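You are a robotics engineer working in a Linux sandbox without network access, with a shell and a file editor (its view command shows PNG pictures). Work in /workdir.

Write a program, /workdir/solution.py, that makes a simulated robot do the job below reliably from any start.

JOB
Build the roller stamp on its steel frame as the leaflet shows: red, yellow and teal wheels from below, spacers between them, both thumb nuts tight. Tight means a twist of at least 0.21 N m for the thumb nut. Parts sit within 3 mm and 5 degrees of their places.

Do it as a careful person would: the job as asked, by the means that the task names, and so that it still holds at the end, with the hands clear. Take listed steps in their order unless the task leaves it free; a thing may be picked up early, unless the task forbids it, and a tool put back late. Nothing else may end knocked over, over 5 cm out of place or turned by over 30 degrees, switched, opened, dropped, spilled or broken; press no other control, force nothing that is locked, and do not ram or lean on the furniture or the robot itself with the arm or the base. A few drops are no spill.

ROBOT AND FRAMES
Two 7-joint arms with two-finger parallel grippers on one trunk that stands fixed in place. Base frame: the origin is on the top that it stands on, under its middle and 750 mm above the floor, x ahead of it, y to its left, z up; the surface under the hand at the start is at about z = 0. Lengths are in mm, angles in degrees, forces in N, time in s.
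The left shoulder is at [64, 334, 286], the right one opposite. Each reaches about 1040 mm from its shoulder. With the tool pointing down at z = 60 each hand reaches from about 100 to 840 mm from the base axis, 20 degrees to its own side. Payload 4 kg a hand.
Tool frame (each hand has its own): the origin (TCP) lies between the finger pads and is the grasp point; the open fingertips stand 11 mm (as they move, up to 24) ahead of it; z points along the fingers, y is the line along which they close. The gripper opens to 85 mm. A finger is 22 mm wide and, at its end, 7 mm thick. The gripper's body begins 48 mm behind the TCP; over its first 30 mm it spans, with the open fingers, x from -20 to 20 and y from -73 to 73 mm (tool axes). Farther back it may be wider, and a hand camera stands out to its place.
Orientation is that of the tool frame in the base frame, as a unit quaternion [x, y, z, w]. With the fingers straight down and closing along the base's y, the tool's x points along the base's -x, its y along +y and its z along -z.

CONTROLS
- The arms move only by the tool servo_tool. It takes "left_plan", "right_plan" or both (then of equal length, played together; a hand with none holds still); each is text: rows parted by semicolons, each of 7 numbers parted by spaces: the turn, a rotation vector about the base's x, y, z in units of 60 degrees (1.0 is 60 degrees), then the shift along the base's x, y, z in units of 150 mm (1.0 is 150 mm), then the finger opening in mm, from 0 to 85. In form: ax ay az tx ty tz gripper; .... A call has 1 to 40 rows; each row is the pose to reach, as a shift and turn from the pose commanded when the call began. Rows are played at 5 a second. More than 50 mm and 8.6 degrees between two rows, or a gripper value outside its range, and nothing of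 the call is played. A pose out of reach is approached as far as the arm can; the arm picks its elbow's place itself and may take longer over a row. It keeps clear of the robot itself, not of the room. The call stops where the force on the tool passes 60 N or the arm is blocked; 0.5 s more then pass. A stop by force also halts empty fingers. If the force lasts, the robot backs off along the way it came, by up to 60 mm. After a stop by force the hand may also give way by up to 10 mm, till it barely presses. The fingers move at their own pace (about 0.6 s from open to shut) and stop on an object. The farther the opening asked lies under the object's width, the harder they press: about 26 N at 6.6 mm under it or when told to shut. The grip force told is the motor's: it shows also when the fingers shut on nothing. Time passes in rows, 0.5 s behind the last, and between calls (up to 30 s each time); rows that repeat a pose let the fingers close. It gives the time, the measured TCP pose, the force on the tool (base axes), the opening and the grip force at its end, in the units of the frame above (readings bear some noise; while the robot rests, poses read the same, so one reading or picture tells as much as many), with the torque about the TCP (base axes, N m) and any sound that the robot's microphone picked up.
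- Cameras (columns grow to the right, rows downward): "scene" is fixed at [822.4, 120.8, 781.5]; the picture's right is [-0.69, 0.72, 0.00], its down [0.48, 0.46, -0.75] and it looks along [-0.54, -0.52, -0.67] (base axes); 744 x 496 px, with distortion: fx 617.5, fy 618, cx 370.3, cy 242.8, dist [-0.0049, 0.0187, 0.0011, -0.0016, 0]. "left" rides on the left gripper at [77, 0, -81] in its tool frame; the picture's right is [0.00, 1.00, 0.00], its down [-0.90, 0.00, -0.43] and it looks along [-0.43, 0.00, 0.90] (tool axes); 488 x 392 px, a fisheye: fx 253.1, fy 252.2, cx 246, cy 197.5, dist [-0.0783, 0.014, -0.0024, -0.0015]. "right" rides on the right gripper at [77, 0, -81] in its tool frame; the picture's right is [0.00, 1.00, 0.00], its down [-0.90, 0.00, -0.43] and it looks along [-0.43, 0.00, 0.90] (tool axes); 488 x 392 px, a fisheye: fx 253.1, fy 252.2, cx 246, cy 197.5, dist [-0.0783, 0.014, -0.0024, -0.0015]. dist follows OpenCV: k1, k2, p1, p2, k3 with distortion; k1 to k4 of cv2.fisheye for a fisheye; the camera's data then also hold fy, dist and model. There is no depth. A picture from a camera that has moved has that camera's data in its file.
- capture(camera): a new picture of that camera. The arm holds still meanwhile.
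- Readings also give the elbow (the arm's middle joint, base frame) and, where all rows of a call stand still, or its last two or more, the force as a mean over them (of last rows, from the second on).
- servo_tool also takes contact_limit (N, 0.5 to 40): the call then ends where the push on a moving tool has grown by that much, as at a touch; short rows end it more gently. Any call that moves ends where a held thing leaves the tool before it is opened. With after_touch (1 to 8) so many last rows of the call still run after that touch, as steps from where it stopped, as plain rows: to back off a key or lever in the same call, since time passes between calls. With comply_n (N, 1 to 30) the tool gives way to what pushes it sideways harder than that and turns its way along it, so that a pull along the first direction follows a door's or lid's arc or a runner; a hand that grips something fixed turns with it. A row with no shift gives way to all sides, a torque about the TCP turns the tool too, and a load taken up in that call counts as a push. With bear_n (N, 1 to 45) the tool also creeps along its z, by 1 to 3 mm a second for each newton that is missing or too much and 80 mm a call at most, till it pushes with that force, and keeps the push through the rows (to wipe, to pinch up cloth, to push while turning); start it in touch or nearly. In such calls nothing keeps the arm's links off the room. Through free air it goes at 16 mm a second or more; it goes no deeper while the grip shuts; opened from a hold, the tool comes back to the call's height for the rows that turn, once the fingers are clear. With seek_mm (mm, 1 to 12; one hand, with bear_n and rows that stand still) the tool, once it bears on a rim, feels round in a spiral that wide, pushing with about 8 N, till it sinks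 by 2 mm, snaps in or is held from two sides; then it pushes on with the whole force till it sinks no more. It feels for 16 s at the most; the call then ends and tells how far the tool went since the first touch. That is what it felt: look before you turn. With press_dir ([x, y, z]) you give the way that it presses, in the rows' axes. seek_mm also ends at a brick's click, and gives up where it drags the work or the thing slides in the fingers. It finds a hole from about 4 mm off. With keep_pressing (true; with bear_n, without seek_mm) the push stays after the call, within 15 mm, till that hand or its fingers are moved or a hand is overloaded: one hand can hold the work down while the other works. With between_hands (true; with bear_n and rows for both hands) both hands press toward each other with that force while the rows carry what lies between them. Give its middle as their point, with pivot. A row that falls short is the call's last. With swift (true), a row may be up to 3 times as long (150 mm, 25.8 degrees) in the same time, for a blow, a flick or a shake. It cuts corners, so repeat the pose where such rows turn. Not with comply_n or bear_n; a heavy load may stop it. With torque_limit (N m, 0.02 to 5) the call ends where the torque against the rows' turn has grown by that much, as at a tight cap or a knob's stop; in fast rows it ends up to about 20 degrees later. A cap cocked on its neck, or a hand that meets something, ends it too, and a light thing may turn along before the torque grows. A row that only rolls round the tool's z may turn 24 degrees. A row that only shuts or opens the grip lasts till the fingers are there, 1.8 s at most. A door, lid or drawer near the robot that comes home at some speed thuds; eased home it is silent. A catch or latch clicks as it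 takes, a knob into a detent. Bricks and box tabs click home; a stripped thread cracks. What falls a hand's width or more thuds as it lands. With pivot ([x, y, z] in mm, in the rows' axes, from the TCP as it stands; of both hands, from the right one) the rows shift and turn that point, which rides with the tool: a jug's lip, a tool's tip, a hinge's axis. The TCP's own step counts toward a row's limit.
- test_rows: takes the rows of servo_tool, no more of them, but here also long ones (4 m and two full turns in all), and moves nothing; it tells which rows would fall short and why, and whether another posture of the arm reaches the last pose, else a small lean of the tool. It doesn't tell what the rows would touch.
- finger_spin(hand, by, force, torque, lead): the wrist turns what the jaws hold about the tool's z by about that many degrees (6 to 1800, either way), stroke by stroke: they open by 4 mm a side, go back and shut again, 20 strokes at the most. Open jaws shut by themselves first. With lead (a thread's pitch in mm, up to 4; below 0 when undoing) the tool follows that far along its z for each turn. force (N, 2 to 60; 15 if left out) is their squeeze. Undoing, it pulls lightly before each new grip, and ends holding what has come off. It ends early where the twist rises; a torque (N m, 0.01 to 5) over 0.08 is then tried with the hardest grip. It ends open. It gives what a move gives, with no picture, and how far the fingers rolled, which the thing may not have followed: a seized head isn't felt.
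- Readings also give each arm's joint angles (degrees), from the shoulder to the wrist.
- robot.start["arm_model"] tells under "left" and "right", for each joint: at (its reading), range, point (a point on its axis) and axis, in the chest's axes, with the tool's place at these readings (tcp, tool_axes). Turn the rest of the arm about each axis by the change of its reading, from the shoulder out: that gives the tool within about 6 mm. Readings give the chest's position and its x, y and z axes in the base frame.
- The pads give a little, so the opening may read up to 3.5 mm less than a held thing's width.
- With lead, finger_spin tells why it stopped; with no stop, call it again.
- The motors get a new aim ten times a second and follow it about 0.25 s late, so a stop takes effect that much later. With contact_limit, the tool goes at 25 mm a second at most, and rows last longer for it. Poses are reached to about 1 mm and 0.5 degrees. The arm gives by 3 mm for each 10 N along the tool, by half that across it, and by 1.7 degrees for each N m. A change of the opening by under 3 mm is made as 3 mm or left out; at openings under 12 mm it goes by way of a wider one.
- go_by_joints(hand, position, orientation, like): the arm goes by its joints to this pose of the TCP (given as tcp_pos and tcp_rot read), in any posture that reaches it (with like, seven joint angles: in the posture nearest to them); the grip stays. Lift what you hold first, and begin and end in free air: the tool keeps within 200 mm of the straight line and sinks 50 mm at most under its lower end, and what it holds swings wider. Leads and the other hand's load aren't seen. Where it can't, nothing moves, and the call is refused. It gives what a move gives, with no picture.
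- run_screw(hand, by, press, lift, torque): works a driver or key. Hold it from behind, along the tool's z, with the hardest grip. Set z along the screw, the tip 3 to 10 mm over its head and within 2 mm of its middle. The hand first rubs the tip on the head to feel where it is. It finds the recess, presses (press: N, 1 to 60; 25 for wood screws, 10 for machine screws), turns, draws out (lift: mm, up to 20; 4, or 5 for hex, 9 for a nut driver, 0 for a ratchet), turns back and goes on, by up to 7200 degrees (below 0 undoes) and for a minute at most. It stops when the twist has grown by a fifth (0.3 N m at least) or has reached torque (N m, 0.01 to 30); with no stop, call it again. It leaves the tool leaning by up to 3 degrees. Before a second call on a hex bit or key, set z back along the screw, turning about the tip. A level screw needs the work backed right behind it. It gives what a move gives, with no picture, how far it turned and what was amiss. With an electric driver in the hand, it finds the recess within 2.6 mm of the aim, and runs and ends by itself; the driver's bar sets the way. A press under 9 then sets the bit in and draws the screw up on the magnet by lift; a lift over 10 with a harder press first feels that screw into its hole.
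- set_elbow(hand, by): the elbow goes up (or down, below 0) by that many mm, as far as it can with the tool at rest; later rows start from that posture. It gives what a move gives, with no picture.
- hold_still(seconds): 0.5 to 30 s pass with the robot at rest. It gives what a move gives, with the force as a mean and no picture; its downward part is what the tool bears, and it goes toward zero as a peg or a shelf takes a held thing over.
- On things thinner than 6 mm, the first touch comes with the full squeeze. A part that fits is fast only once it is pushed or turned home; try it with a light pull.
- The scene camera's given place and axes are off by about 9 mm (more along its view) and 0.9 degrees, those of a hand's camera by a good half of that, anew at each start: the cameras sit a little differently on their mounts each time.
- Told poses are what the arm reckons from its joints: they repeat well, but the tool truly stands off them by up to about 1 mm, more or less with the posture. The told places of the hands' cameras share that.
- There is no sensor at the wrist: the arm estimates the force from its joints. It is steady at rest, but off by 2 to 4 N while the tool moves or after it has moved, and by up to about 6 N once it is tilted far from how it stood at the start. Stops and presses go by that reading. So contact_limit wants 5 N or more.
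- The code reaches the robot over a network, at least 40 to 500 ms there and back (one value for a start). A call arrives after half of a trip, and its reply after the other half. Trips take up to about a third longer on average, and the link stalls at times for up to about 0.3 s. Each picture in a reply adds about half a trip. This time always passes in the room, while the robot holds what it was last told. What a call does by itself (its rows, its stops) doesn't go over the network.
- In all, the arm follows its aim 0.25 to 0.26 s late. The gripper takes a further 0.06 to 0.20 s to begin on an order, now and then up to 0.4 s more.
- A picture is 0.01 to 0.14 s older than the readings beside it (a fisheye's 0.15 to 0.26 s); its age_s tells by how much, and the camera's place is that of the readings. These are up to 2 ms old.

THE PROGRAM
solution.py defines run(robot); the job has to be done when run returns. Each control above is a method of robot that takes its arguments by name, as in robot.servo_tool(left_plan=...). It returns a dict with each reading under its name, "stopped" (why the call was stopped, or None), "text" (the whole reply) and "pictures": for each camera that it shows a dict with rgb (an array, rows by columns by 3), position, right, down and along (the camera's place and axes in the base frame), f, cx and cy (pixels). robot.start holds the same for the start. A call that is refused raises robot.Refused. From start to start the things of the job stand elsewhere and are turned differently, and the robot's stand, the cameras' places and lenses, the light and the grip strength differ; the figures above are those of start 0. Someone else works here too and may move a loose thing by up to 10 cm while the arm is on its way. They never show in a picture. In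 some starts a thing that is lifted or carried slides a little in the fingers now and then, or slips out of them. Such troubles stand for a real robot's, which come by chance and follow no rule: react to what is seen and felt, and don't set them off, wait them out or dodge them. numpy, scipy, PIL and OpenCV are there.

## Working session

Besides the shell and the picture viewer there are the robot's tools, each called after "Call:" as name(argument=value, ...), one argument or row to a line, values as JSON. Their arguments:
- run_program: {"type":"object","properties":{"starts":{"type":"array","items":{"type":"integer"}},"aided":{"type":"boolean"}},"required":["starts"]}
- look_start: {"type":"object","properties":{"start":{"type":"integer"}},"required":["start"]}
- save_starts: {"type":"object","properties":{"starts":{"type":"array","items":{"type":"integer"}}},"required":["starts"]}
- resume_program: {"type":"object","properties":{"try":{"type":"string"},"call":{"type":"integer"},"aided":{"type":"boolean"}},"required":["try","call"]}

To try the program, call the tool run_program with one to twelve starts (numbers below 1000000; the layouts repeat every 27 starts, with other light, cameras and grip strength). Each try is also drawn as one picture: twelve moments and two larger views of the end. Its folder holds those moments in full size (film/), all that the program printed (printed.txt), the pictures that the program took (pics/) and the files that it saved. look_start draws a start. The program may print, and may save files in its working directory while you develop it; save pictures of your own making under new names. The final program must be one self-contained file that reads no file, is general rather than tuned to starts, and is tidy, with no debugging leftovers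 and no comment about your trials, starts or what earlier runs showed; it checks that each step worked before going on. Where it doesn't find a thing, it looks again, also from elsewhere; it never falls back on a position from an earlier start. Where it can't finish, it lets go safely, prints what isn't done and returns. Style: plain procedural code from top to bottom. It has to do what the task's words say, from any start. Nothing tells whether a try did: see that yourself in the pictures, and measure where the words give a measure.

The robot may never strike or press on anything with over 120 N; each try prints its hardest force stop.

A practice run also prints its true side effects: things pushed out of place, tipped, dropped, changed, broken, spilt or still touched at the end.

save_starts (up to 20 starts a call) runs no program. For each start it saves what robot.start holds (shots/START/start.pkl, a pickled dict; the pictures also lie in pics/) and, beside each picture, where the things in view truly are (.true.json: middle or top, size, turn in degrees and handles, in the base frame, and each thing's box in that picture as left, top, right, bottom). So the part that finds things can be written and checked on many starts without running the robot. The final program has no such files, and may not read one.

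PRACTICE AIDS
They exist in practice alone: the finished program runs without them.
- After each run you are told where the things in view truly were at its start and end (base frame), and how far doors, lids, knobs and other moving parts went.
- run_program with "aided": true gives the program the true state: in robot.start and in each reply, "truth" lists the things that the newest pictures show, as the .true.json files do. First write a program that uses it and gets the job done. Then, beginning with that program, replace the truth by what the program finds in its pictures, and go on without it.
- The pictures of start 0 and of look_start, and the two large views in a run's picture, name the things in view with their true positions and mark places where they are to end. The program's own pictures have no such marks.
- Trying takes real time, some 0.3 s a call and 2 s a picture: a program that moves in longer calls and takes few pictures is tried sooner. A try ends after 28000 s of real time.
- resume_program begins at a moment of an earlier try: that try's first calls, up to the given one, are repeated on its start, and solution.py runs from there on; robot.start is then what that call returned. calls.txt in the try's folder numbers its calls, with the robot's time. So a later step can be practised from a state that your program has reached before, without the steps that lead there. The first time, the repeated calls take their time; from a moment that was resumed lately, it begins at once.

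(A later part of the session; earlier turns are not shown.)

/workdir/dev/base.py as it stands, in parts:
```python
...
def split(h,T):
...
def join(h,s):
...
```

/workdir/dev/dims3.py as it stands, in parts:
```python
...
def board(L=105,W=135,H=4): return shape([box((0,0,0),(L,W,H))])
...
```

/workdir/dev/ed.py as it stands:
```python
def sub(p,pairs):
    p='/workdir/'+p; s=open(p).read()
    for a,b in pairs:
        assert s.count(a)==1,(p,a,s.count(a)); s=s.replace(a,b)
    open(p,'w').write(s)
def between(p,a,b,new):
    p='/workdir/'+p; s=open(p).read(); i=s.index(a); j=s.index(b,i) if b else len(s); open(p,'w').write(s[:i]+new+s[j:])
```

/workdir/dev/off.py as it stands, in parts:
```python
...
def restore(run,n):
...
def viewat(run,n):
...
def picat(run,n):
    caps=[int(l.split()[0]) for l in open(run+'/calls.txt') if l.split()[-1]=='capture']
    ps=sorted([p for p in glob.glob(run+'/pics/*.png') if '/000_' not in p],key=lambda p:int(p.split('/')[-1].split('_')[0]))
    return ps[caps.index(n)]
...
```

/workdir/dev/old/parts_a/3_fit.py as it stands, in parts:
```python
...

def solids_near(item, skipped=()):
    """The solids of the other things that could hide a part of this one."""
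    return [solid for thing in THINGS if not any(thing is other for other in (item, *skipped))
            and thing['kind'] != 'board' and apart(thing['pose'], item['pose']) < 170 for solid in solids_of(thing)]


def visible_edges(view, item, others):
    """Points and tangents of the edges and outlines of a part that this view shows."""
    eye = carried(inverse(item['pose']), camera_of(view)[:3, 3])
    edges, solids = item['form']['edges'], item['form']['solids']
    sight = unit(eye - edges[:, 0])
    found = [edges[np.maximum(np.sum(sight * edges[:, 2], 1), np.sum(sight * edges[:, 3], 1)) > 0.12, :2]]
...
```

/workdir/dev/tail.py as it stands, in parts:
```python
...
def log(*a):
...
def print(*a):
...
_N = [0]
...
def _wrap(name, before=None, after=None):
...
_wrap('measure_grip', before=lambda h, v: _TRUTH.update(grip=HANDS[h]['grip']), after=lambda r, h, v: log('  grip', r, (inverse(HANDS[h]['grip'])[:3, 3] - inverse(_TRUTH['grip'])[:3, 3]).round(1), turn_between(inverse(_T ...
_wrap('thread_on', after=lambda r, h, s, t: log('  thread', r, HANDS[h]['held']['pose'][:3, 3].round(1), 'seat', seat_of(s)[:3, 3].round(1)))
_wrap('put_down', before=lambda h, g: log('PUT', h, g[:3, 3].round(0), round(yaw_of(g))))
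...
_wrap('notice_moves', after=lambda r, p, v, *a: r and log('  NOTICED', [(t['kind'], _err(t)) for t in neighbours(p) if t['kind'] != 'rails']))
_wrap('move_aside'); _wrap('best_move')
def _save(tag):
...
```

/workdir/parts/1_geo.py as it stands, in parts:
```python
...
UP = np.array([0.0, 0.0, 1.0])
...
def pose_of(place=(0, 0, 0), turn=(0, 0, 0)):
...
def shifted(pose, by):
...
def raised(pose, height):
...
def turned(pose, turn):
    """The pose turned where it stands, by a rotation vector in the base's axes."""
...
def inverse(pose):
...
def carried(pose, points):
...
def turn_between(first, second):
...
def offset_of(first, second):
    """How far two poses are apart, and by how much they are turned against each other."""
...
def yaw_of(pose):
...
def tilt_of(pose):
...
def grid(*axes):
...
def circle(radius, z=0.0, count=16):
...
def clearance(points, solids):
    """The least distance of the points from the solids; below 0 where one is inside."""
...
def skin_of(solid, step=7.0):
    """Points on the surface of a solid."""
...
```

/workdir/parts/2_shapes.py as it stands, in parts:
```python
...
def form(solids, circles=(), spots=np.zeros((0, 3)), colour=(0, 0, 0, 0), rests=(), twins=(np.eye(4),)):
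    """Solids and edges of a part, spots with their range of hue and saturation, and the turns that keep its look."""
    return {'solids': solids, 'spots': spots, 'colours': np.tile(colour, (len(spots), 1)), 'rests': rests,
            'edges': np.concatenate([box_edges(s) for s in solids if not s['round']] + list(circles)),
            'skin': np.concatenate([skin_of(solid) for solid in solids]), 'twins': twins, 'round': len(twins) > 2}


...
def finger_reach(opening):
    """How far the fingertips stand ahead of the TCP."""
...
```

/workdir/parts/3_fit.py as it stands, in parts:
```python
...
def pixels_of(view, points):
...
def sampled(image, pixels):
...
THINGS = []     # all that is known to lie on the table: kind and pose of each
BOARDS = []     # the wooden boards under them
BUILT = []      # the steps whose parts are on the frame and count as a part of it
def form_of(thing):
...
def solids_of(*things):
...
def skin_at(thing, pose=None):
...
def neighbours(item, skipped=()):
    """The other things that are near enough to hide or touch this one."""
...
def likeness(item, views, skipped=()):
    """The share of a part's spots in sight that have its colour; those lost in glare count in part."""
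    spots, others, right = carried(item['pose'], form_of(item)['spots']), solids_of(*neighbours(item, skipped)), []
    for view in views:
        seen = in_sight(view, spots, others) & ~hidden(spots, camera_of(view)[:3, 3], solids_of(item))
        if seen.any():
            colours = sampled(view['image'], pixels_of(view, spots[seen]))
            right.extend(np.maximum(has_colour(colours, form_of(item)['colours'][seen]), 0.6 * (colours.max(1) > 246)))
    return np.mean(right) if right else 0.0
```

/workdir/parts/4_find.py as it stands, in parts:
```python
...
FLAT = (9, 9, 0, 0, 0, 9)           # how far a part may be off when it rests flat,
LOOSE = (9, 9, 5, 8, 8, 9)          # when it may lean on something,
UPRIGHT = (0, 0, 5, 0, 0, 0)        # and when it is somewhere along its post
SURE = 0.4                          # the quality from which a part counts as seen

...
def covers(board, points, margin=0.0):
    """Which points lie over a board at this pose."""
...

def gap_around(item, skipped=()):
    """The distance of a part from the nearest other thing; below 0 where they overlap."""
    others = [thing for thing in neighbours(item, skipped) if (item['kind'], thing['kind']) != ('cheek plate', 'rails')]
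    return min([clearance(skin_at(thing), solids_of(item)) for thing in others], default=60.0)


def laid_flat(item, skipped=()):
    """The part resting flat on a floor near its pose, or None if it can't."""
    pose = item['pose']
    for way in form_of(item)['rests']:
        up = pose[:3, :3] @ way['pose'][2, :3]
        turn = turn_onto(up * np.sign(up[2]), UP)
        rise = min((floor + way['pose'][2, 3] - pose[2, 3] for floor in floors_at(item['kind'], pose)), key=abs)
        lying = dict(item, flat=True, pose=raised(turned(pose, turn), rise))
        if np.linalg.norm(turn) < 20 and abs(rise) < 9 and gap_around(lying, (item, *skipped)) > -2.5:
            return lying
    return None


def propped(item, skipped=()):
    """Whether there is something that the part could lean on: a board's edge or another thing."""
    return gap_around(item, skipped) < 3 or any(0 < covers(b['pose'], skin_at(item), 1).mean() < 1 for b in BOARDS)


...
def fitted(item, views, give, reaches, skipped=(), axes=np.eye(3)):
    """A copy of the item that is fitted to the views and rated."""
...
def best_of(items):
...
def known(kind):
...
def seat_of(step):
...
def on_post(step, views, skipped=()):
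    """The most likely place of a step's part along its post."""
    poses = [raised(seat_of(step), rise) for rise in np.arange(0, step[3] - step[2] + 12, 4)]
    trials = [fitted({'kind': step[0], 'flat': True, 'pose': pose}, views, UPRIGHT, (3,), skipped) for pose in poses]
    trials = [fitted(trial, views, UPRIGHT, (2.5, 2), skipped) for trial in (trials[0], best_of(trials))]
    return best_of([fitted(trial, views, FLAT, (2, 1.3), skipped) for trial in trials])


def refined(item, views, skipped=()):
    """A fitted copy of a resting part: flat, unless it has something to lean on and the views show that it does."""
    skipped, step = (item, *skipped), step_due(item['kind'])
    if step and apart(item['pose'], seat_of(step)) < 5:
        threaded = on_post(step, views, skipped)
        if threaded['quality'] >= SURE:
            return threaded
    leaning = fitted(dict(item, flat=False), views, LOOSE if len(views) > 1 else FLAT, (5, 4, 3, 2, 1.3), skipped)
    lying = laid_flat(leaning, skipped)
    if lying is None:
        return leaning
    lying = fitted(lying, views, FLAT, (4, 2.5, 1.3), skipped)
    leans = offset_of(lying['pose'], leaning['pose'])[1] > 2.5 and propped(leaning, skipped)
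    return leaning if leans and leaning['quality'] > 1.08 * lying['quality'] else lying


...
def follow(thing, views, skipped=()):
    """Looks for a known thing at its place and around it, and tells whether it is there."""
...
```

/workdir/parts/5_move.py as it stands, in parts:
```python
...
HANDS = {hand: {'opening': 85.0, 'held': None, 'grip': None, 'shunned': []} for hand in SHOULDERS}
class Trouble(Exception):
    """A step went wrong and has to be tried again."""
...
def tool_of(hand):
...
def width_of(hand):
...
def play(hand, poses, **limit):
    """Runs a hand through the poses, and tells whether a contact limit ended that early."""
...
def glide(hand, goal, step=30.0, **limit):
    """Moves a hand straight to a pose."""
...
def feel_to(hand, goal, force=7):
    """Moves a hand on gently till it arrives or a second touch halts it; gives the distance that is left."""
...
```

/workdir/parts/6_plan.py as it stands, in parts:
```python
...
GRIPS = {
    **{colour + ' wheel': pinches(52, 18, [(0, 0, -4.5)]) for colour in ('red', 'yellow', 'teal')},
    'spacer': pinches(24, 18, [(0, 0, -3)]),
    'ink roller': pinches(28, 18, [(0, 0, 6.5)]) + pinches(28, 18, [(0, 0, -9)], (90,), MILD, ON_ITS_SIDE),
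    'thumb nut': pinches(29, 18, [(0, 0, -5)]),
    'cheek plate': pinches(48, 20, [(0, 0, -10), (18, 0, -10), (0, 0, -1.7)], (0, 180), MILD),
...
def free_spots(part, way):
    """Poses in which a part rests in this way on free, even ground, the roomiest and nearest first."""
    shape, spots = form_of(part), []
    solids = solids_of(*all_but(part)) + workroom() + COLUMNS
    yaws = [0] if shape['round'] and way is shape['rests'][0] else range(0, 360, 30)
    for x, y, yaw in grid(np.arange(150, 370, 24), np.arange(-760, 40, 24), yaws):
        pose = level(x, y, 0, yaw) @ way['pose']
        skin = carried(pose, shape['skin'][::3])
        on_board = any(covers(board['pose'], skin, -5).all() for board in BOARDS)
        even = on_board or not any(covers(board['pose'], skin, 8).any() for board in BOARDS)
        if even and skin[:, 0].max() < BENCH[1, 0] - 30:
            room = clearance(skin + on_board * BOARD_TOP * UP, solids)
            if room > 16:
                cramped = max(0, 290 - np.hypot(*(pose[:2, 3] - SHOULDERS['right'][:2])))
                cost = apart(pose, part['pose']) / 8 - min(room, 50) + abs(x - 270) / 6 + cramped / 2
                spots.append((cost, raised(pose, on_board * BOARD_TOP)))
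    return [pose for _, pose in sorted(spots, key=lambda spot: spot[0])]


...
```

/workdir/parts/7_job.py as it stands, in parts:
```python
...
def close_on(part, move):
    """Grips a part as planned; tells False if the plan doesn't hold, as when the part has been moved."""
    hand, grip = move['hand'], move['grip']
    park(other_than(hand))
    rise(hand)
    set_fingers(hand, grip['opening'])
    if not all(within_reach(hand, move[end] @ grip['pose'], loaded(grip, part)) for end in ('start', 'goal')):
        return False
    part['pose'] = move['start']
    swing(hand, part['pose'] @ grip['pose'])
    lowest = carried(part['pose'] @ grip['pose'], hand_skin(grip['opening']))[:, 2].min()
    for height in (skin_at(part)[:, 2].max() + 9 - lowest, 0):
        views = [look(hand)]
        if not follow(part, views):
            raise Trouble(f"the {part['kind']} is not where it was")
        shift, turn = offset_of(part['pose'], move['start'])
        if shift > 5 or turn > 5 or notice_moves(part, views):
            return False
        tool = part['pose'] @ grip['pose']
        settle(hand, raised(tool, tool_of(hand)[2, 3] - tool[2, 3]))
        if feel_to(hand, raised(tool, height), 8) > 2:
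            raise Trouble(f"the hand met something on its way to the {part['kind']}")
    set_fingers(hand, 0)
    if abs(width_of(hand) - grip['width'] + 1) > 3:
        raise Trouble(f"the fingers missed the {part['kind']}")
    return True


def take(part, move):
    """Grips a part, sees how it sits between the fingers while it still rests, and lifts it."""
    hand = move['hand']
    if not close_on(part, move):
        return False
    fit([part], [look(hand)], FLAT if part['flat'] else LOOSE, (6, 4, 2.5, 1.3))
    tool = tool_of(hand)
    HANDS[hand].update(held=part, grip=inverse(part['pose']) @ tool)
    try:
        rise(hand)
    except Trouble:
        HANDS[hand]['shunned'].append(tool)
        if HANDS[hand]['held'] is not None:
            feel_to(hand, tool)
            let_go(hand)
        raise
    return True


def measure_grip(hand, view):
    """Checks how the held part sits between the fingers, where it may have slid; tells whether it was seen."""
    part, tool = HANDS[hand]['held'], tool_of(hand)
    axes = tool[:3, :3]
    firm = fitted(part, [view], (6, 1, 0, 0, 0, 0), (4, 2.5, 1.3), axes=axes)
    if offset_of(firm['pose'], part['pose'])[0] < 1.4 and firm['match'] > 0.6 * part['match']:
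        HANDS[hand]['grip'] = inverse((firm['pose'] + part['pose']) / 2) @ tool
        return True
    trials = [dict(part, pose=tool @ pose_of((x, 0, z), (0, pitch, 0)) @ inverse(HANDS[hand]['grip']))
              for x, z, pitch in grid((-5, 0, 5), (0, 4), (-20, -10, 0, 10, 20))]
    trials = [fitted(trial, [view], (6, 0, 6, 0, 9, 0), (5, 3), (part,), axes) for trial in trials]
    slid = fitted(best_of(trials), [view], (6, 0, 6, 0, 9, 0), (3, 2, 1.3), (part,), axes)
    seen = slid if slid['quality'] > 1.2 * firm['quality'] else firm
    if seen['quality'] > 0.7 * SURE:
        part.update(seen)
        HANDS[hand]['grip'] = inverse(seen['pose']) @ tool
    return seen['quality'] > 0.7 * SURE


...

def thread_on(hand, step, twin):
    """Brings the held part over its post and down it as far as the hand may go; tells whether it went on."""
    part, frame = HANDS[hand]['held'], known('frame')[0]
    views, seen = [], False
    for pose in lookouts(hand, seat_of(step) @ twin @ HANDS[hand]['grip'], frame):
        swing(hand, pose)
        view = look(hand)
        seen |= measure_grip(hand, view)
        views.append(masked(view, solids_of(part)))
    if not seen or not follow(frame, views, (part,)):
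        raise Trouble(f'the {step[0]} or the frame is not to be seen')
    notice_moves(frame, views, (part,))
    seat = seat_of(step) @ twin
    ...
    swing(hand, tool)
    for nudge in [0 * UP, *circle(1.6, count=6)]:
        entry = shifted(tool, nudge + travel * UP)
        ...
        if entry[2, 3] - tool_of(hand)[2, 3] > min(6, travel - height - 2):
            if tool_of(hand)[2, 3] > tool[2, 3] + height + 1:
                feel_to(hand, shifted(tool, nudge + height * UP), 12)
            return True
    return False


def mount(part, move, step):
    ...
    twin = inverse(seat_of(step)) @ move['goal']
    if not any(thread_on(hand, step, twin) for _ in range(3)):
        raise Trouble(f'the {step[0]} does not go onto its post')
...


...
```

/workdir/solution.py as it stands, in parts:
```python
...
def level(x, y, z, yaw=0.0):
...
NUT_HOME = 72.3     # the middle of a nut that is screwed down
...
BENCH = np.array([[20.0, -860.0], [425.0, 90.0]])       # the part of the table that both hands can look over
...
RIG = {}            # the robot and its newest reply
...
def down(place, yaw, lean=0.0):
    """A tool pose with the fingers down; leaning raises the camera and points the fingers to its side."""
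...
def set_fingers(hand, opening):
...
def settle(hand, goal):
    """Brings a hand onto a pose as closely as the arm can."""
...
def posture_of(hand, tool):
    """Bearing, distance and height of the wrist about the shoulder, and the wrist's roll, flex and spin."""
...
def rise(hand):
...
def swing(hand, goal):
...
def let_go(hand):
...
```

View /workdir/dev/m1.png

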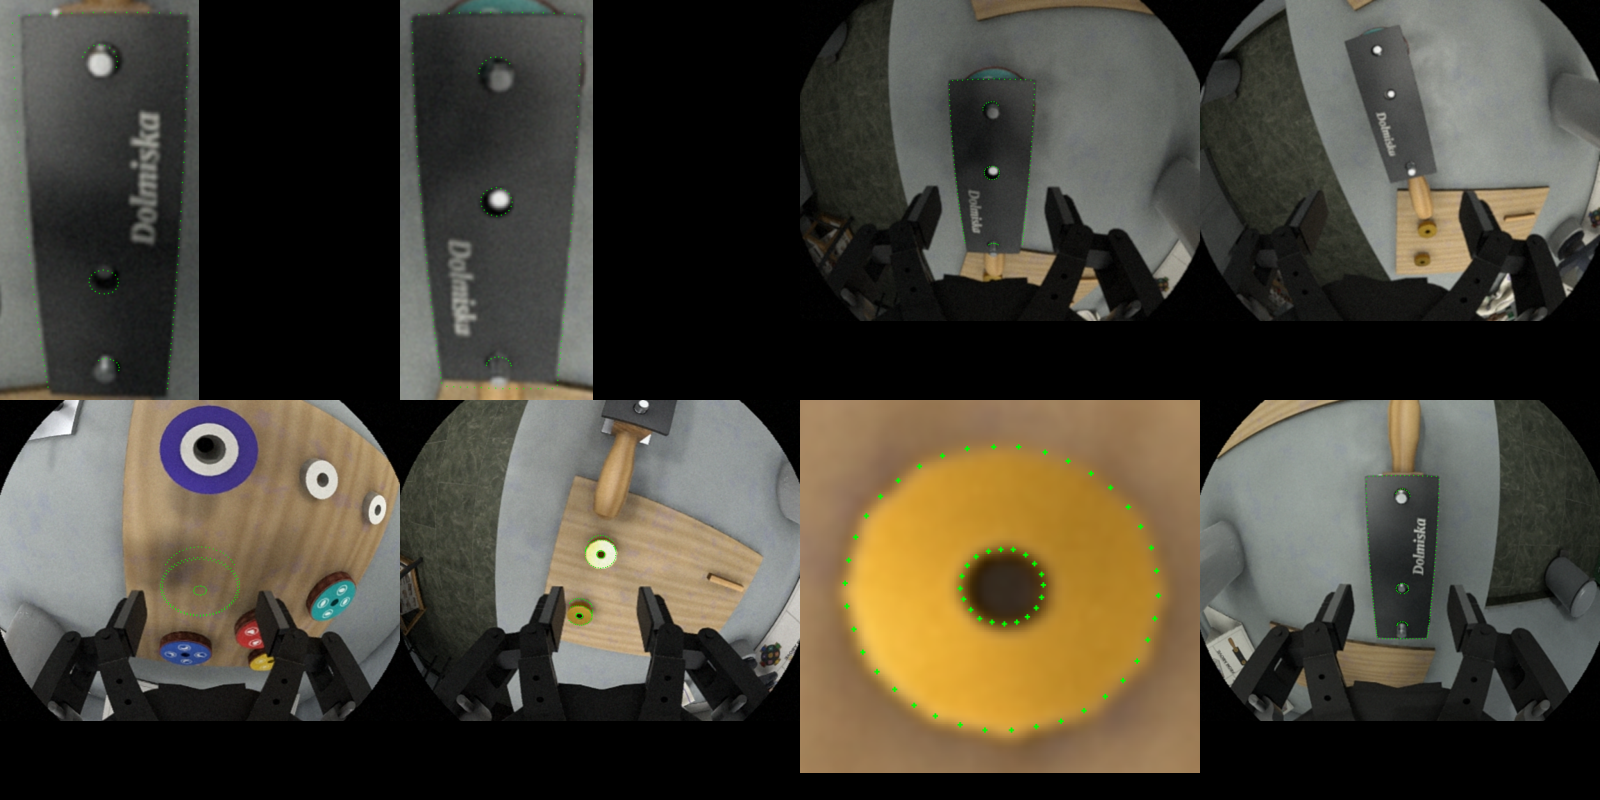

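```bash
cd /workdir; awk '$1>=285 && $1<=385' runs/025_start37/log.txt | sed 's/  */ /g; s/ Q \[[^]]*\]//' | grep "follow\|TAKE\|thread\|WORK" | cut -c1-170; python3 - <<'E'
exec(open('/workdir/dev/off.py').read())
run='runs/025_start30'; restore(run,308); v=viewat(run,308)
p=min(known('thumb nut'),key=lambda t:t['pose'][1,3])
c=sampled(v['image'],pixels_of(v,carried(p['pose'],form_of(p)['spots'][:16]))); print(c.round()[::2], cv2.cvtColor(c[None],cv2.COLOR_RGB2HSV)[0][::2]); r=refined(p,[v]); print(r['match'],r['quality'],likeness(r,[v],(p,)))
E
```

```text
 287 480 thread True [ 324.6 -362.8 65.1] seat [ 324.3 -362.7 62.5]
 291 483 follow True 2 frame [ 325.5 -362.4 0.3] yaw 90.4 tilt 0.4 q 0.45 m 0.60 n 135 LEANS ERR [0.3 0.6 0.3] dyaw -0.6 tilt 0/0
 291 483 follow True 2 cheek plate [ 324.9 -362.5 64.9] yaw 90.7 tilt 0.4 q 0.69 m 0.59 n 269 ERR [ 0.9 0.5 -1.1] dyaw -0.3 tilt 0/3
 291 483 ==== WORK add_part (('thumb nut', 58.0, 80, 78),)
 291 483 TAKE thumb nut right cost 0.00 grip 0.00 w 29 pick [ 28. 340. 57. -0. 20. 298.] place [ 5. 264. 122. 0. 26. 245.] at [ 325. -305. 80.]
 299 499 follow True 1 thumb nut [ 361.8 -172.5 15. ] yaw 90.0 tilt 0.0 q 0.78 m 0.76 n 80 ERR [ 0.8 -0.5 0. ] dyaw 0.0 tilt 0/0
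 304 507 follow True 1 thumb nut [ 361.5 -172.3 15. ] yaw 90.0 tilt 0.0 q 0.64 m 0.62 n 82 ERR [ 0.5 -0.3 0. ] dyaw 0.0 tilt 0/0
 315 520 follow True 2 frame [ 324.4 -363.8 0. ] yaw 90.4 tilt 0.0 q 0.62 m 0.52 n 558 ERR [-0.6 -0.8 0. ] dyaw -0.6 tilt 0/0
 320 528 thread True [ 324.2 -305.9 80.1] seat [ 324. -305.8 80. ]
 324 531 follow True 2 frame [ 325.8 -359.5 4.3] yaw 90.3 tilt 3.7 q 0.71 m 0.60 n 654 LEANS ERR [0.8 1. 4.2] dyaw 0.3 tilt 4/0
 324 531 follow True 2 thumb nut [ 326. -306.2 81.4] yaw 90.4 tilt 0.3 q 0.75 m 0.69 n 164 LEANS ERR [ 1. -1.2 1.4] dyaw 0.0 tilt 0/0
 324 531 TAKE thumb nut right cost 0.54 grip 0.00 w 29 pick [ 5. 266. 123. 1. 27. 184.] place [ 46. 303. 57. 0. 16. 211.] at [ 270. -112. 15.]
 329 543 follow True 1 thumb nut [ 326. -305.9 81.4] yaw -179.6 tilt 0.3 q 0.58 m 0.57 n 76 LEANS ERR [ 1. -0.9 1.4] dyaw 0.0 tilt 0/0
 334 547 follow True 1 thumb nut [ 325.9 -305.9 81.4] yaw -179.6 tilt 0.3 q 0.56 m 0.55 n 76 LEANS ERR [ 0.9 -0.9 1.4] dyaw 0.0 tilt 0/0
 350 569 follow True 2 thumb nut [ 277.6 -110.7 15. ] yaw -165.0 tilt 0.0 q 0.56 m 0.51 n 160 ERR [-0.4 -0.7 0. ] dyaw 0.0 tilt 0/0
 350 569 TAKE thumb nut right cost 0.00 grip 0.00 w 29 pick [ 45. 309. 57. 0. 16. 90.] place [ 0. 265. 129. 8. 29. 173.] at [ 325. -307. 88.]
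 355 576 follow True 1 thumb nut [ 277.9 -110.4 15. ] yaw -45.0 tilt 0.0 q 0.67 m 0.65 n 80 ERR [-0.1 -0.4 -0. ] dyaw 0.0 tilt 0/0
 357 580 follow True 1 thumb nut [ 278.6 -110.9 15. ] yaw -45.0 tilt 0.0 q 0.62 m 0.60 n 81 ERR [ 0.6 -0.9 0. ] dyaw 0.0 tilt 0/0
 368 596 follow True 2 frame [ 330.5 -357.6 0. ] yaw 93.4 tilt 0.0 q 0.64 m 0.53 n 816 ERR [ 0.5 -0.6 0. ] dyaw -0.6 tilt 0/0
[[237. 241. 210.]
 [236. 239. 217.]
 [236. 238. 219.]
 [240. 242. 220.]
 [238. 241. 198.]
 [233. 233. 153.]
 [234. 237. 167.]
 [237. 239. 191.]] [[ 68.62   0.13 241.43]
 [ 67.64   0.09 239.3 ]
 [ 68.04   0.08 238.4 ]
 [ 65.01   0.09 241.73]
 [ 65.17   0.18 241.45]
 [ 60.29   0.34 233.41]
 [ 62.61   0.29 236.62]
 [ 63.03   0.2  239.24]]
0.7505815428588548 0.3968050366146413 0.3125
```

```bash
cd /workdir; cat > dev/t12.py <<'E'
exec(open('/workdir/dev/off.py').read())
import re
for run in sorted(glob.glob('runs/02[45]_*')):
    for l in open(run+'/log.txt'):
        m=re.match(r'\s*(\d+)\s+\d+\s+follow \w+ 2 (cheek plate|frame) .*(ERR.*)',l)
        if m and m.group(2)=='cheek plate':
            n=int(m.group(1)); caps=[int(l.split()[0]) for l in open(run+'/calls.txt') if l.split()[-1]=='capture']
            vs=[viewat(run,k) for k in caps[caps.index(n)-1:caps.index(n)+1]]; restore(run,n)
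            p=known('cheek plate')[0]; ax=p['pose'][:3,:3]; out=[]
            ts=[fitted(dict(p,pose=p['pose']@pose_of((0,0,abs(a)*1.1),(0,a,0))),vs,(9,9,5,0,8,9),(3,2,1.3),(p,),ax) for a in (0,3,-3)]
            print(run[5:],n,m.group(3)[-10:].strip(),' | '.join('z %.1f pitch %.1f q %.2f'%(t['pose'][2,3],np.degrees(np.arcsin(t['pose'][2,0])),t['quality']) for t in ts))
E
python3 dev/t12.py; grep -h "thread True.*62.[3-7]\]$" runs/02[45]_*/log.txt | awk '{print $(NF-4)}' | tr '\n' ' '
```

```text
seat seat seat seat seat seat seat seat seat seat seat seat seat seat seat seat seat seat seat Traceback (most recent call last):
  File "/workdir/dev/t12.py", line 9, in <module>
    p=known('cheek plate')[0]; ax=p['pose'][:3,:3]; out=[]
      ~~~~~~~~~~~~~~~~~~~~^^^
IndexError: list index out of range
```

```bash
cd /workdir; sed -i "s/; restore(run,n)$/; restore(run,caps[caps.index(n)-1])/" dev/t12.py; python3 dev/t12.py; for r in runs/02[45]_*; do awk '/TAKE cheek/{f=1} /add_part.*thumb/{f=0} f' $r/log.txt | grep "thread\|contact_limit" | sed 's/  */ /g; s/\[ /[/g' | awk -v r=$r 'BEGIN{printf "%s ", substr(r,6)} /contact_limit/{printf "touch(%s z%s) ", $7,$10} /thread/{printf "-> %s ", $7} END{print ""}'; done
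```

```text
024_start0 355 2 tilt 0/3 z 66.7 pitch -3.0 q 0.98 | z 66.7 pitch -3.0 q 0.98 | z 66.5 pitch -2.7 q 0.89
024_start11 339 2 tilt 0/1 z 62.6 pitch 0.9 q 0.84 | z 62.7 pitch 0.9 q 0.84 | z 62.6 pitch 0.9 q 0.84
024_start12 341 5 tilt 0/1 z 63.6 pitch 0.3 q 0.96 | z 63.7 pitch 0.4 q 0.96 | z 63.7 pitch 0.4 q 0.96
024_start16 320 5 tilt 0/1 z 62.3 pitch 0.8 q 0.92 | z 62.3 pitch 0.9 q 0.92 | z 62.3 pitch 0.9 q 0.92
024_start2 347 2 tilt 0/1 z 62.8 pitch 0.4 q 0.94 | z 62.8 pitch 0.4 q 0.94 | z 62.8 pitch 0.4 q 0.95
024_start4 397 1 tilt 0/1 z 63.2 pitch -0.2 q 0.84 | z 63.2 pitch -0.1 q 0.84 | z 63.3 pitch 0.1 q 0.84
024_start8 369 3 tilt 0/1 z 62.5 pitch 0.8 q 0.91 | z 62.5 pitch 0.7 q 0.91 | z 62.5 pitch 0.8 q 0.91
025_start28 297 3 tilt 0/1 z 63.0 pitch 0.8 q 0.92 | z 63.0 pitch 0.8 q 0.92 | z 63.0 pitch 0.9 q 0.92
025_start30 301 4 tilt 0/1 z 62.5 pitch 0.9 q 0.89 | z 62.8 pitch 0.3 q 0.85 | z 62.5 pitch 0.9 q 0.90
025_start31 291 6 tilt 0/3 z 66.6 pitch -2.5 q 0.95 | z 66.7 pitch -2.5 q 0.94 | z 66.7 pitch -2.4 q 0.94
025_start32 361 3 tilt 0/1 z 63.9 pitch 0.7 q 0.97 | z 63.9 pitch 0.6 q 0.97 | z 63.9 pitch 0.7 q 0.97
025_start33 318 3 tilt 0/1 z 62.8 pitch 0.5 q 0.95 | z 62.8 pitch 0.6 q 0.94 | z 62.8 pitch 0.6 q 0.94
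025_start34 371 0 tilt 0/1 z 61.3 pitch 0.8 q 0.85 | z 63.8 pitch -1.5 q 0.54 | z 61.0 pitch 1.4 q 0.74
025_start36 293 2 tilt 0/1 z 62.5 pitch 0.8 q 1.00 | z 62.5 pitch 0.8 q 1.00 | z 62.5 pitch 0.8 q 1.00
025_start37 291 3 tilt 0/3 z 66.3 pitch 2.5 q 0.84 | z 66.3 pitch 2.5 q 0.84 | z 66.4 pitch 2.7 q 0.84
025_start40 317 0 tilt 0/1 z 62.9 pitch 0.1 q 0.91 | z 62.9 pitch 0.2 q 0.92 | z 62.9 pitch 0.1 q 0.94
025_start42 378 0 tilt 0/1 z 62.8 pitch 0.5 q 0.92 | z 62.8 pitch 0.5 q 0.91 | z 62.6 pitch 0.9 q 0.84
025_start44 302 6 tilt 0/1 z 63.2 pitch 0.1 q 0.83 | z 63.2 pitch -0.0 q 0.83 | z 63.2 pitch 0.0 q 0.83
024_start0 -> 64.9] 
024_start11 -> 63.3] 
024_start12 -> 62.8] 
024_start13 
024_start16 touch(8} z48.0]) touch(8} z35.1]) touch(5} z86.2]) touch(12} z77.8]) -> 62.6] 
024_start2 -> 63. 
024_start4 -> 63.1] 
024_start8 -> 62.3] 
025_start28 -> 63.6] 
025_start30 -> 63.1] 
025_start31 touch(12} z77.7]) -> 66.4] 
025_start32 -> 62.8] 
025_start33 -> 62.8] 
025_start34 -> 62.4] 
025_start36 touch(12} z83.0]) -> 67.8] 
025_start37 -> 65.1] 
025_start40 -> 62.5] 
025_start41 -> 62.4] 
025_start42 -> 63.1] 
025_start44 -> 63. 
```

```bash
cd /workdir; python3 - <<'E'
exec(open('/workdir/dev/ed.py').read())
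sub('parts/2_shapes.py',[("""            'skin': np.concatenate([skin_of(solid) for solid in solids]), 'twins': twins, 'round': len(twins) > 2}""",
"""            'skin': np.concatenate([skin_of(solid) for solid in solids]), 'twins': twins, 'round': len(twins) > 2,
            'core': np.concatenate([skin_of(dict(solid, half=solid['half'] - 2.4)) for solid in solids])}""")])
sub('parts/3_fit.py',[("colours.max(1) > 246","colours.max(1) > 230")])
between('parts/4_find.py','def gap_around','def laid_flat','''def solids_near(item, skipped=()):
    return solids_of(*[thing for thing in neighbours(item, skipped)
                       if (item['kind'], thing['kind']) != ('cheek plate', 'rails')])


def overlaps(item, skipped=()):
    """Whether a part reaches into another thing, so that it can't be where it seems to be."""
    return clearance(carried(item['pose'], form_of(item)['core']), solids_near(item, skipped)) < -0.5


''')
sub('parts/4_find.py',[("gap_around(lying, (item, *skipped)) > -2.5","not overlaps(lying, (item, *skipped))"),
("""    return gap_around(item, skipped) < 3 or any(0 < covers(b['pose'], skin_at(item), 1).mean() < 1 for b in BOARDS)""",
"""    skin = skin_at(item)
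    return clearance(skin, solids_near(item, skipped)) < 4 \\
        or any(0 < covers(board['pose'], skin, 1).mean() < 1 for board in BOARDS)"""),
("""UPRIGHT = (0, 0, 5, 0, 0, 0)        # and when it is somewhere along its post
""","""UPRIGHT = (0, 0, 5, 0, 0, 0)        # when it is somewhere along its post,
CAUGHT = (9, 9, 5, 0, 8, 9)         # and when it may hang on one post by its end
"""),
("""    return best_of([fitted(trial, views, FLAT, (2, 1.3), skipped) for trial in trials])""",
"""    give, reaches = (CAUGHT, (3, 2, 1.3)) if step[0] == 'cheek plate' else (FLAT, (2, 1.3))
    return best_of([fitted(trial, views, give, reaches, skipped, seat_of(step)[:3, :3]) for trial in trials])"""),
("""    leaning = fitted(dict(item, flat=False), views, LOOSE if len(views) > 1 else FLAT, (5, 4, 3, 2, 1.3), skipped)
    lying = laid_flat(leaning, skipped)
    if lying is None:
        return leaning
""","""    if item['kind'] == 'frame' and BUILT:
        return fitted(dict(item, flat=True), views, FLAT, (5, 4, 3, 2, 1.3), skipped)
    leaning = fitted(dict(item, flat=False), views, LOOSE if len(views) > 1 else FLAT, (5, 4, 3, 2, 1.3), skipped)
    lying = laid_flat(leaning, skipped)
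    if lying is None:
        return dict(leaning, quality=0) if overlaps(leaning, skipped) else leaning
""")])
sub('parts/7_job.py',[("""        if not follow(part, views):
            raise Trouble(f"the {part['kind']} is not where it was")
""","""        if not follow(part, views):
            HANDS[hand]['shunned'].append(part['pose'] @ grip['pose'])
            raise Trouble(f"the {part['kind']} is not to be seen where it was")
"""),
("FLAT if part['flat'] else LOOSE, (6, 4, 2.5, 1.3))","FLAT, (6, 4, 2.5, 1.3))"),
("""    trials = [dict(part, pose=tool @ pose_of((x, 0, z), (0, pitch, 0)) @ inverse(HANDS[hand]['grip']))
              for x, z, pitch in grid((-5, 0, 5), (0, 4), (-20, -10, 0, 10, 20))]
    trials = [fitted(trial, [view], (6, 0, 6, 0, 9, 0), (5, 3), (part,), axes) for trial in trials]
    slid = fitted(best_of(trials), [view], (6, 0, 6, 0, 9, 0), (3, 2, 1.3), (part,), axes)
    seen = slid if slid['quality'] > 1.2 * firm['quality'] else firm
""","""    pads = tool @ pose_of((0, 0, finger_reach(width_of(hand)) - 6))
    in_pads = inverse(pads) @ part['pose']

    def refit(trial, reaches):
        trial = fitted(trial, [view], (6, 0, 6, 0, 9, 0), reaches, (part,), axes)
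        slide = offset_of(trial['pose'] @ inverse(in_pads), raised(pads, -3))[0]
        return dict(trial, quality=trial['quality'] * np.interp(slide, (6, 14), (1, 0)))

    poses = [raised(pads @ pose_of((x, 0, 0), (0, pitch, 0)) @ in_pads, -drop)
             for x, drop, pitch in grid((-2, 2), (0, 4, 8), (-20, -10, 0, 10, 20))]
    slid = refit(best_of([refit(dict(part, pose=pose), (5, 3)) for pose in poses]), (3, 2, 1.3))
    seen = slid if slid['quality'] > 1.2 * firm['quality'] else firm
"""),
("def thread_on(hand, step, twin):",'''def work_down(hand, goal):
    """Leads a held part down its post, and wiggles it where it catches on the step below the thread."""
    for _ in range(3):
        if tool_of(hand)[2, 3] > goal[2, 3] + 1:
            glide(hand, goal, step=5, contact_limit=12)
        if tool_of(hand)[2, 3] < goal[2, 3] + 1.3:
            return
        pressing = raised(goal, max(0, tool_of(hand)[2, 3] - goal[2, 3] - 2.5))
        ring = [turned(shifted(pressing, nudge), nudge[1] * UP) for nudge in circle(1.7, count=8)]
        play(hand, [pressing] + ring + ring[:1] + [pressing] * 2)


def thread_on(hand, step, twin, spread):'''),
("*circle(1.6, count=6)]","*circle(spread, count=6)]"),
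("""            if tool_of(hand)[2, 3] > tool[2, 3] + height + 1:
                feel_to(hand, shifted(tool, nudge + height * UP), 12)
""","""            work_down(hand, shifted(tool, nudge + height * UP))
"""),
("any(thread_on(hand, step, twin) for _ in range(3))","any(thread_on(hand, step, twin, spread) for spread in (1.6, 1.1, 2.4))"),
("""    return np.hypot(*local[:2, 3]) < 2.5 and -6 < local[2, 3] < 3 and tilt_of(local) < 4 \\
        and (form_of(part)['round'] or abs(yaw_of(local)) < 4)""","""    square = tilt_of(local) < 4 if form_of(part)['round'] else tilt_of(local) < 1.8 and abs(yaw_of(local)) < 4
    return square and np.hypot(*local[:2, 3]) < 2.5 and -6 < local[2, 3] < 3""")])
sub('dev/tail.py',[("lambda r, h, s, t: log('  thread'","lambda r, h, s, t, *a: log('  thread'"),
("_wrap('move_aside');","_wrap('work_down', before=lambda h, g: _TRUTH.update(n=_N[0]), after=lambda r, h, g: log('  worked', _N[0] - _TRUTH['n'], round(tool_of(h)[2, 3] - g[2, 3], 1)))\n_wrap('move_aside');")])
E
cat > dev/t13.py <<'E'
exec(open('/workdir/dev/off.py').read())
# replay measure_grip on logged looks with a slide
import re
for run in sys.argv[1:]:
    for l in open(run+'/log.txt'):
        w=l.split()
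        if len(w)>3 and w[2]=='grip':
            a=[np.array(x.split(),float) for x in re.findall(r'\[([^\]]*)\]',l)]
            if np.linalg.norm(a[0])>1.2 or w[3]!='True' or (len(a)>2 and np.linalg.norm(a[2])>2.5):
                n=int(w[0]); restore(run,n); v=viewat(run,n); h=v['hand']; p=HANDS[h]['held']
                for i,t in enumerate(THINGS):
                    if t['kind']==p['kind'] and np.allclose(t['pose'],p['pose']): THINGS[i]=p
                g=HANDS[h]['grip']; r=measure_grip(h,v); g2=HANDS[h]['grip']
                print(run[5:],n,p['kind'],'old',w[3],a[0],round(a[1][1]),'ERR',a[2] if len(a)>2 else '','| new',r,(inverse(g2)[:3,3]-inverse(g)[:3,3]).round(1),round(turn_between(inverse(g),inverse(g2))[1]))
E
python3 dev/t13.py runs/024_* & python3 dev/t13.py runs/025_* > /tmp/b.txt; wait; cat /tmp/b.txt
```

```text
024_start0 41 frame old False [0. 0. 0.] 0 ERR [-11.9 -33.5  36.4] | new False [0. 0. 0.] 0
024_start0 400 thumb nut old True [ 0.1 -0.   0. ] 0 ERR [-3.3 -2.1 -3.4] | new True [ 0.1 -0.   0. ] 0
024_start11 67 frame old False [0. 0. 0.] 0 ERR [ -5.7 -29.8  35.3] | new False [0. 0. 0.] 0
024_start11 270 ink roller old True [ 0.5 -0.3 -0. ] 0 ERR [ 0.2 -2.5 -0.8] | new True [ 0.5 -0.3 -0. ] 0
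024_start12 42 frame old True [ 9.6 -0.   3.9] 9 ERR [ 0.1 -1.6 -0. ] | new True [ 9.6 -0.   3.9] 9
024_start12 97 spacer old True [-0.6  0.1 -0. ] 0 ERR [ 3.5  1.2 -0.4] | new True [-0.6  0.1 -0. ] 0
024_start12 99 spacer old True [-0.6  0.4 -0. ] 0 ERR [ 2.6 -1.3  0.1] | new True [-0.6  0.4 -0. ] 0
024_start12 128 yellow wheel old True [-0.4  0.1 -0. ] 0 ERR [ 3.3 -0.4  0.2] | new True [-0.4  0.1 -0. ] 0
024_start12 130 yellow wheel old True [-0.3  0.2 -0. ] 0 ERR [ 2.9 -1.  -0.1] | new True [-0.3  0.2 -0. ] 0
024_start12 222 ink roller old True [-0.1  0.3 -0. ] 0 ERR [ 2.8 -0.   1.1] | new True [-0.1  0.3 -0. ] 0
024_start12 224 ink roller old True [-0.1  0.1 -0. ] 0 ERR [ 2.4 -0.7  0.3] | new True [-0.1  0.1 -0. ] 0
024_start12 329 cheek plate old True [-0.1  0.1 -0. ] 0 ERR [3.6 1.4 0.7] | new True [-0.1  0.1 -0. ] 0
024_start12 331 cheek plate old True [-0.1  0.  -0. ] 0 ERR [3.  1.3 0.5] | new True [-0.1  0.  -0. ] 0
024_start13 287 handle old True [ 1.1 -0.   3.3] 2 ERR [-0.1 -0.8  0.1] | new True [ 1.1 -0.   3.3] 2
024_start13 320 cheek plate old True [-1.9 -0.   6.7] -1 ERR [-0.9 -0.2 -0.5] | new True [-1.9  0.   6.8] -1
024_start16 68 frame old False [0. 0. 0.] 0 ERR [  1.8 -20.3  28.6] | new False [0. 0. 0.] 0
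024_start2 39 frame old False [0. 0. 0.] 0 ERR [  6.  -30.2  35.8] | new False [0. 0. 0.] 0
024_start2 85 red wheel old True [-0.9  1.2 -0. ] 0 ERR [ 0.7  0.1 -0.2] | new True [-0.9  1.2 -0. ] 0
024_start4 42 frame old False [0. 0. 0.] 0 ERR [  2.8 -29.4  33.8] | new False [0. 0. 0.] 0
024_start4 76 frame old True [10.6  0.   4.7] 11 ERR [ 0.2 -0.1 -1.4] | new True [12.7 -0.   4.4] 17
024_start4 384 cheek plate old True [-1.2 -0.   5.9] 0 ERR [-0.3 -1.2  0.5] | new True [-1.2 -0.   5.8] 0
024_start8 39 frame old False [0. 0. 0.] 0 ERR [ 16.1 -42.2  39. ] | new False [0. 0. 0.] 0
024_start8 63 frame old True [9.5 0.  2. ] 12 ERR [ 0.3  0.4 -0.5] | new True [9.9 0.  2.1] 12
024_start8 298 handle old True [ 0.4 -1.8 -0. ] 0 ERR [ 0.4 -0.7 -1.2] | new True [ 0.4 -1.8 -0. ] 0
025_start28 255 handle old True [ 1.5 -0.8  0. ] 0 ERR [ 0.3 -0.9 -0.1] | new True [ 1.5 -0.8  0. ] 0
025_start28 285 cheek plate old True [ 0.1 -0.   3.9] -4 ERR [ 0.8 -0.1  0.4] | new True [0.1 0.  3.9] -4
025_start34 64 frame old True [ 1.9 -0.   2.2] 1 ERR [-1.2 -1.  -0.2] | new True [ 1.9 -0.   2.2] 1
025_start34 299 handle old True [-0.3  0.1  0. ] 0 ERR [-0.2 -1.8  2. ] | new True [-0.3  0.1  0. ] 0
025_start34 392 thumb nut old True [ 1.4 -0.2  0. ] 0 ERR [-0.4 -0.1  0.3] | new True [ 1.4 -0.2  0. ] 0
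025_start36 249 handle old True [-1.4  0.6 -0. ] 0 ERR [-1.2  1.5 -0.1] | new True [-1.4  0.6 -0. ] 0
025_start36 281 cheek plate old True [-0.1 -0.   3.7] -4 ERR [0.8 0.7 0.4] | new True [-0.1  0.   3.7] -4
025_start37 343 thumb nut old True [-10.4   0.   13.1] -7 ERR [-7.  -2.2 -7.3] | new True [-3.8  0.   5.8] -1
025_start40 251 handle old True [ 0.6 -1.3  0. ] 0 ERR [-0.2  0.1 -0.5] | new True [ 0.6 -1.3  0. ] 0
025_start41 43 frame old True [1.7 0.  2.9] 4 ERR [-3.2  0.  -1.5] | new True [1.9 0.  2.1] 4
025_start42 318 handle old True [-0.1  0.4 -0. ] 0 ERR [0.2 4.  4.9] | new True [-0.1  0.4 -0. ] 0
025_start44 210 ink roller old True [ 0.4  0.3 -0. ] 0 ERR [ 0.7 -2.4 -0.8] | new True [ 0.4  0.3 -0. ] 0
025_start44 212 ink roller old True [ 0.1 -0.1 -0. ] 0 ERR [ 1.7 -1.8 -0.8] | new True [ 0.1 -0.1 -0. ] 0
025_start44 259 handle old True [0.5 0.  0. ] 0 ERR [ 0.  -0.3  3.9] | new True [0.5 0.  0. ] 0
025_start44 261 handle old True [ 0.1 -0.1  0. ] 0 ERR [ 0.7 -0.4  2.9] | new True [ 0.1 -0.1  0. ] 0
```

```bash
cd /workdir; for x in "28 305 330" "34 262 282" "42 248 270"; do set -- $x; dev/lg 025_start$1 $2 $3 150 | grep -v "firm\|slow\|missing \[\]"; echo; done; python3 dev/t11.py runs/025_start{30,41} ; dev/mk fast
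```

```text
 306 564 follow True 1 thumb nut [289.4 -119.1 15. ] yaw 105.0 q 0.63 m 0.61 n 82 ERR [0.4 -0.1 0. ]
 313 572 . right {} [289.2, -119.0, 121.4] F [-0.5, 0.3, -1.3] w 0.0 stopped in row 6 (right hand): the held thing left the tool; the commanded pose i
 313 575 PRINT Trying again: a part slipped out of the fingers
 314 576 AROUND [289. -119. 121.]
 322 596 TAKE thumb nut right cost 0.00 grip 0.00 w 29 pick [42. 320. 57. 0. 18. 177.] place [9. 268. 122. 0. 27. 114.] at [325. -287. 80.]
 327 605 follow True 1 thumb nut [297. -114.1 15. ] yaw -135.0 q 0.73 m 0.71 n 81 ERR [1. -1.1 0. ]

 262 389 follow True 1 handle [294.4 32.2 27.2] yaw -180.0 q 0.76 m 0.69 n 177 ERR [0.4 -1.8 0.2]
 269 397 . right {} [282.9, 32.7, 154.0] F [-1.5, 1.1, -1.2] w 0.0 stopped in row 6 (right hand): the held thing left the tool; the commanded pose is 
 269 398 PRINT Trying again: a part slipped out of the fingers
 270 399 AROUND [283. 33. 154.]
 278 416 TAKE handle left cost 4.58 grip 2.20 w 64 pick [-66. 608. 1. 12. 83. 196.] place [-49. 650. -43. -38. 96. 322.] at [222. -160. 35.]

 249 467 follow True 1 ink roller [302.5 -593.2 34.5] yaw 30.0 q 0.93 m 0.87 n 131 ERR [-0.5 0.8 -0.5]
 256 477 . right {} [301.8, -592.8, 152.5] F [-1.2, 1.1, 1.5] w 0.0 stopped in row 6 (right hand): the held thing left the tool; the commanded pose is
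 256 480 PRINT Trying again: a part slipped out of the fingers
 257 482 AROUND [302. -593. 152.]
 265 503 TAKE ink roller right cost 0.00 grip 0.00 w 28 pick [-47. 357. 88. -0. 28. 268.] place [-6. 267. 85. -0. 18. 263.] at [326. -359. 32.]
 270 510 follow True 1 ink roller [301.3 -592.4 34.5] yaw 45.0 q 0.94 m 0.88 n 131 ERR [-0.7 0.6 -0.5]

runs/025_start30 23 0.19
runs/025_start41 26 0.12
```

```bash
cd /workdir; python3 - <<'E'
exec(open('/workdir/dev/ed.py').read())
sub('parts/6_plan.py',[("if even and skin[:, 0].max() < BENCH[1, 0] - 30:","if even and np.all(skin[:, :2] < BENCH[1] - (30, 40)):")])
open('/workdir/dev/undo.py','w').write('''
_tighten = tighten_nuts
_cnt = [0]
_screw = screw_down
def screw_down(step):
    _screw(step); _cnt[0] += 1
    if _cnt[0] >= 3:
        grip = GRIPS['thumb nut'][0]; bearing = posture_of('right', down(seat_of(step)[:3, 3], 0))[0]
        tool = level(*seat_of(step)[:2, 3], NUT_HOME + 1, bearing + 280) @ grip['pose']
        swing('right', tool); settle('right', raised(tool, 18)); feel_to('right', tool, 8); set_fingers('right', 0)
        for tq in (0.21, 0.28, 0.36):
            t0 = tool_of('right'); m0 = RIG['reply']['right_moment']
            r = play('right', [turned(t0, (0, 0, a)) for a in np.arange(0.5, 9, 0.5)], torque_limit=tq)
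            log('UNDO', tq, r, round(turn_between(t0, tool_of('right'))[2], 1), m0, RIG['reply']['right_moment'], (RIG['reply']['stopped'] or '')[:60])
            glide('right', t0)
        let_go('right'); rise('right')
        log('TRUTH', [t for t in _TRUTH.get('now', []) if 'nut' in t['name']][:1])
''')
E
dev/mk; cat dev/undo.py >> solution.py
```

```text
(no output)
```

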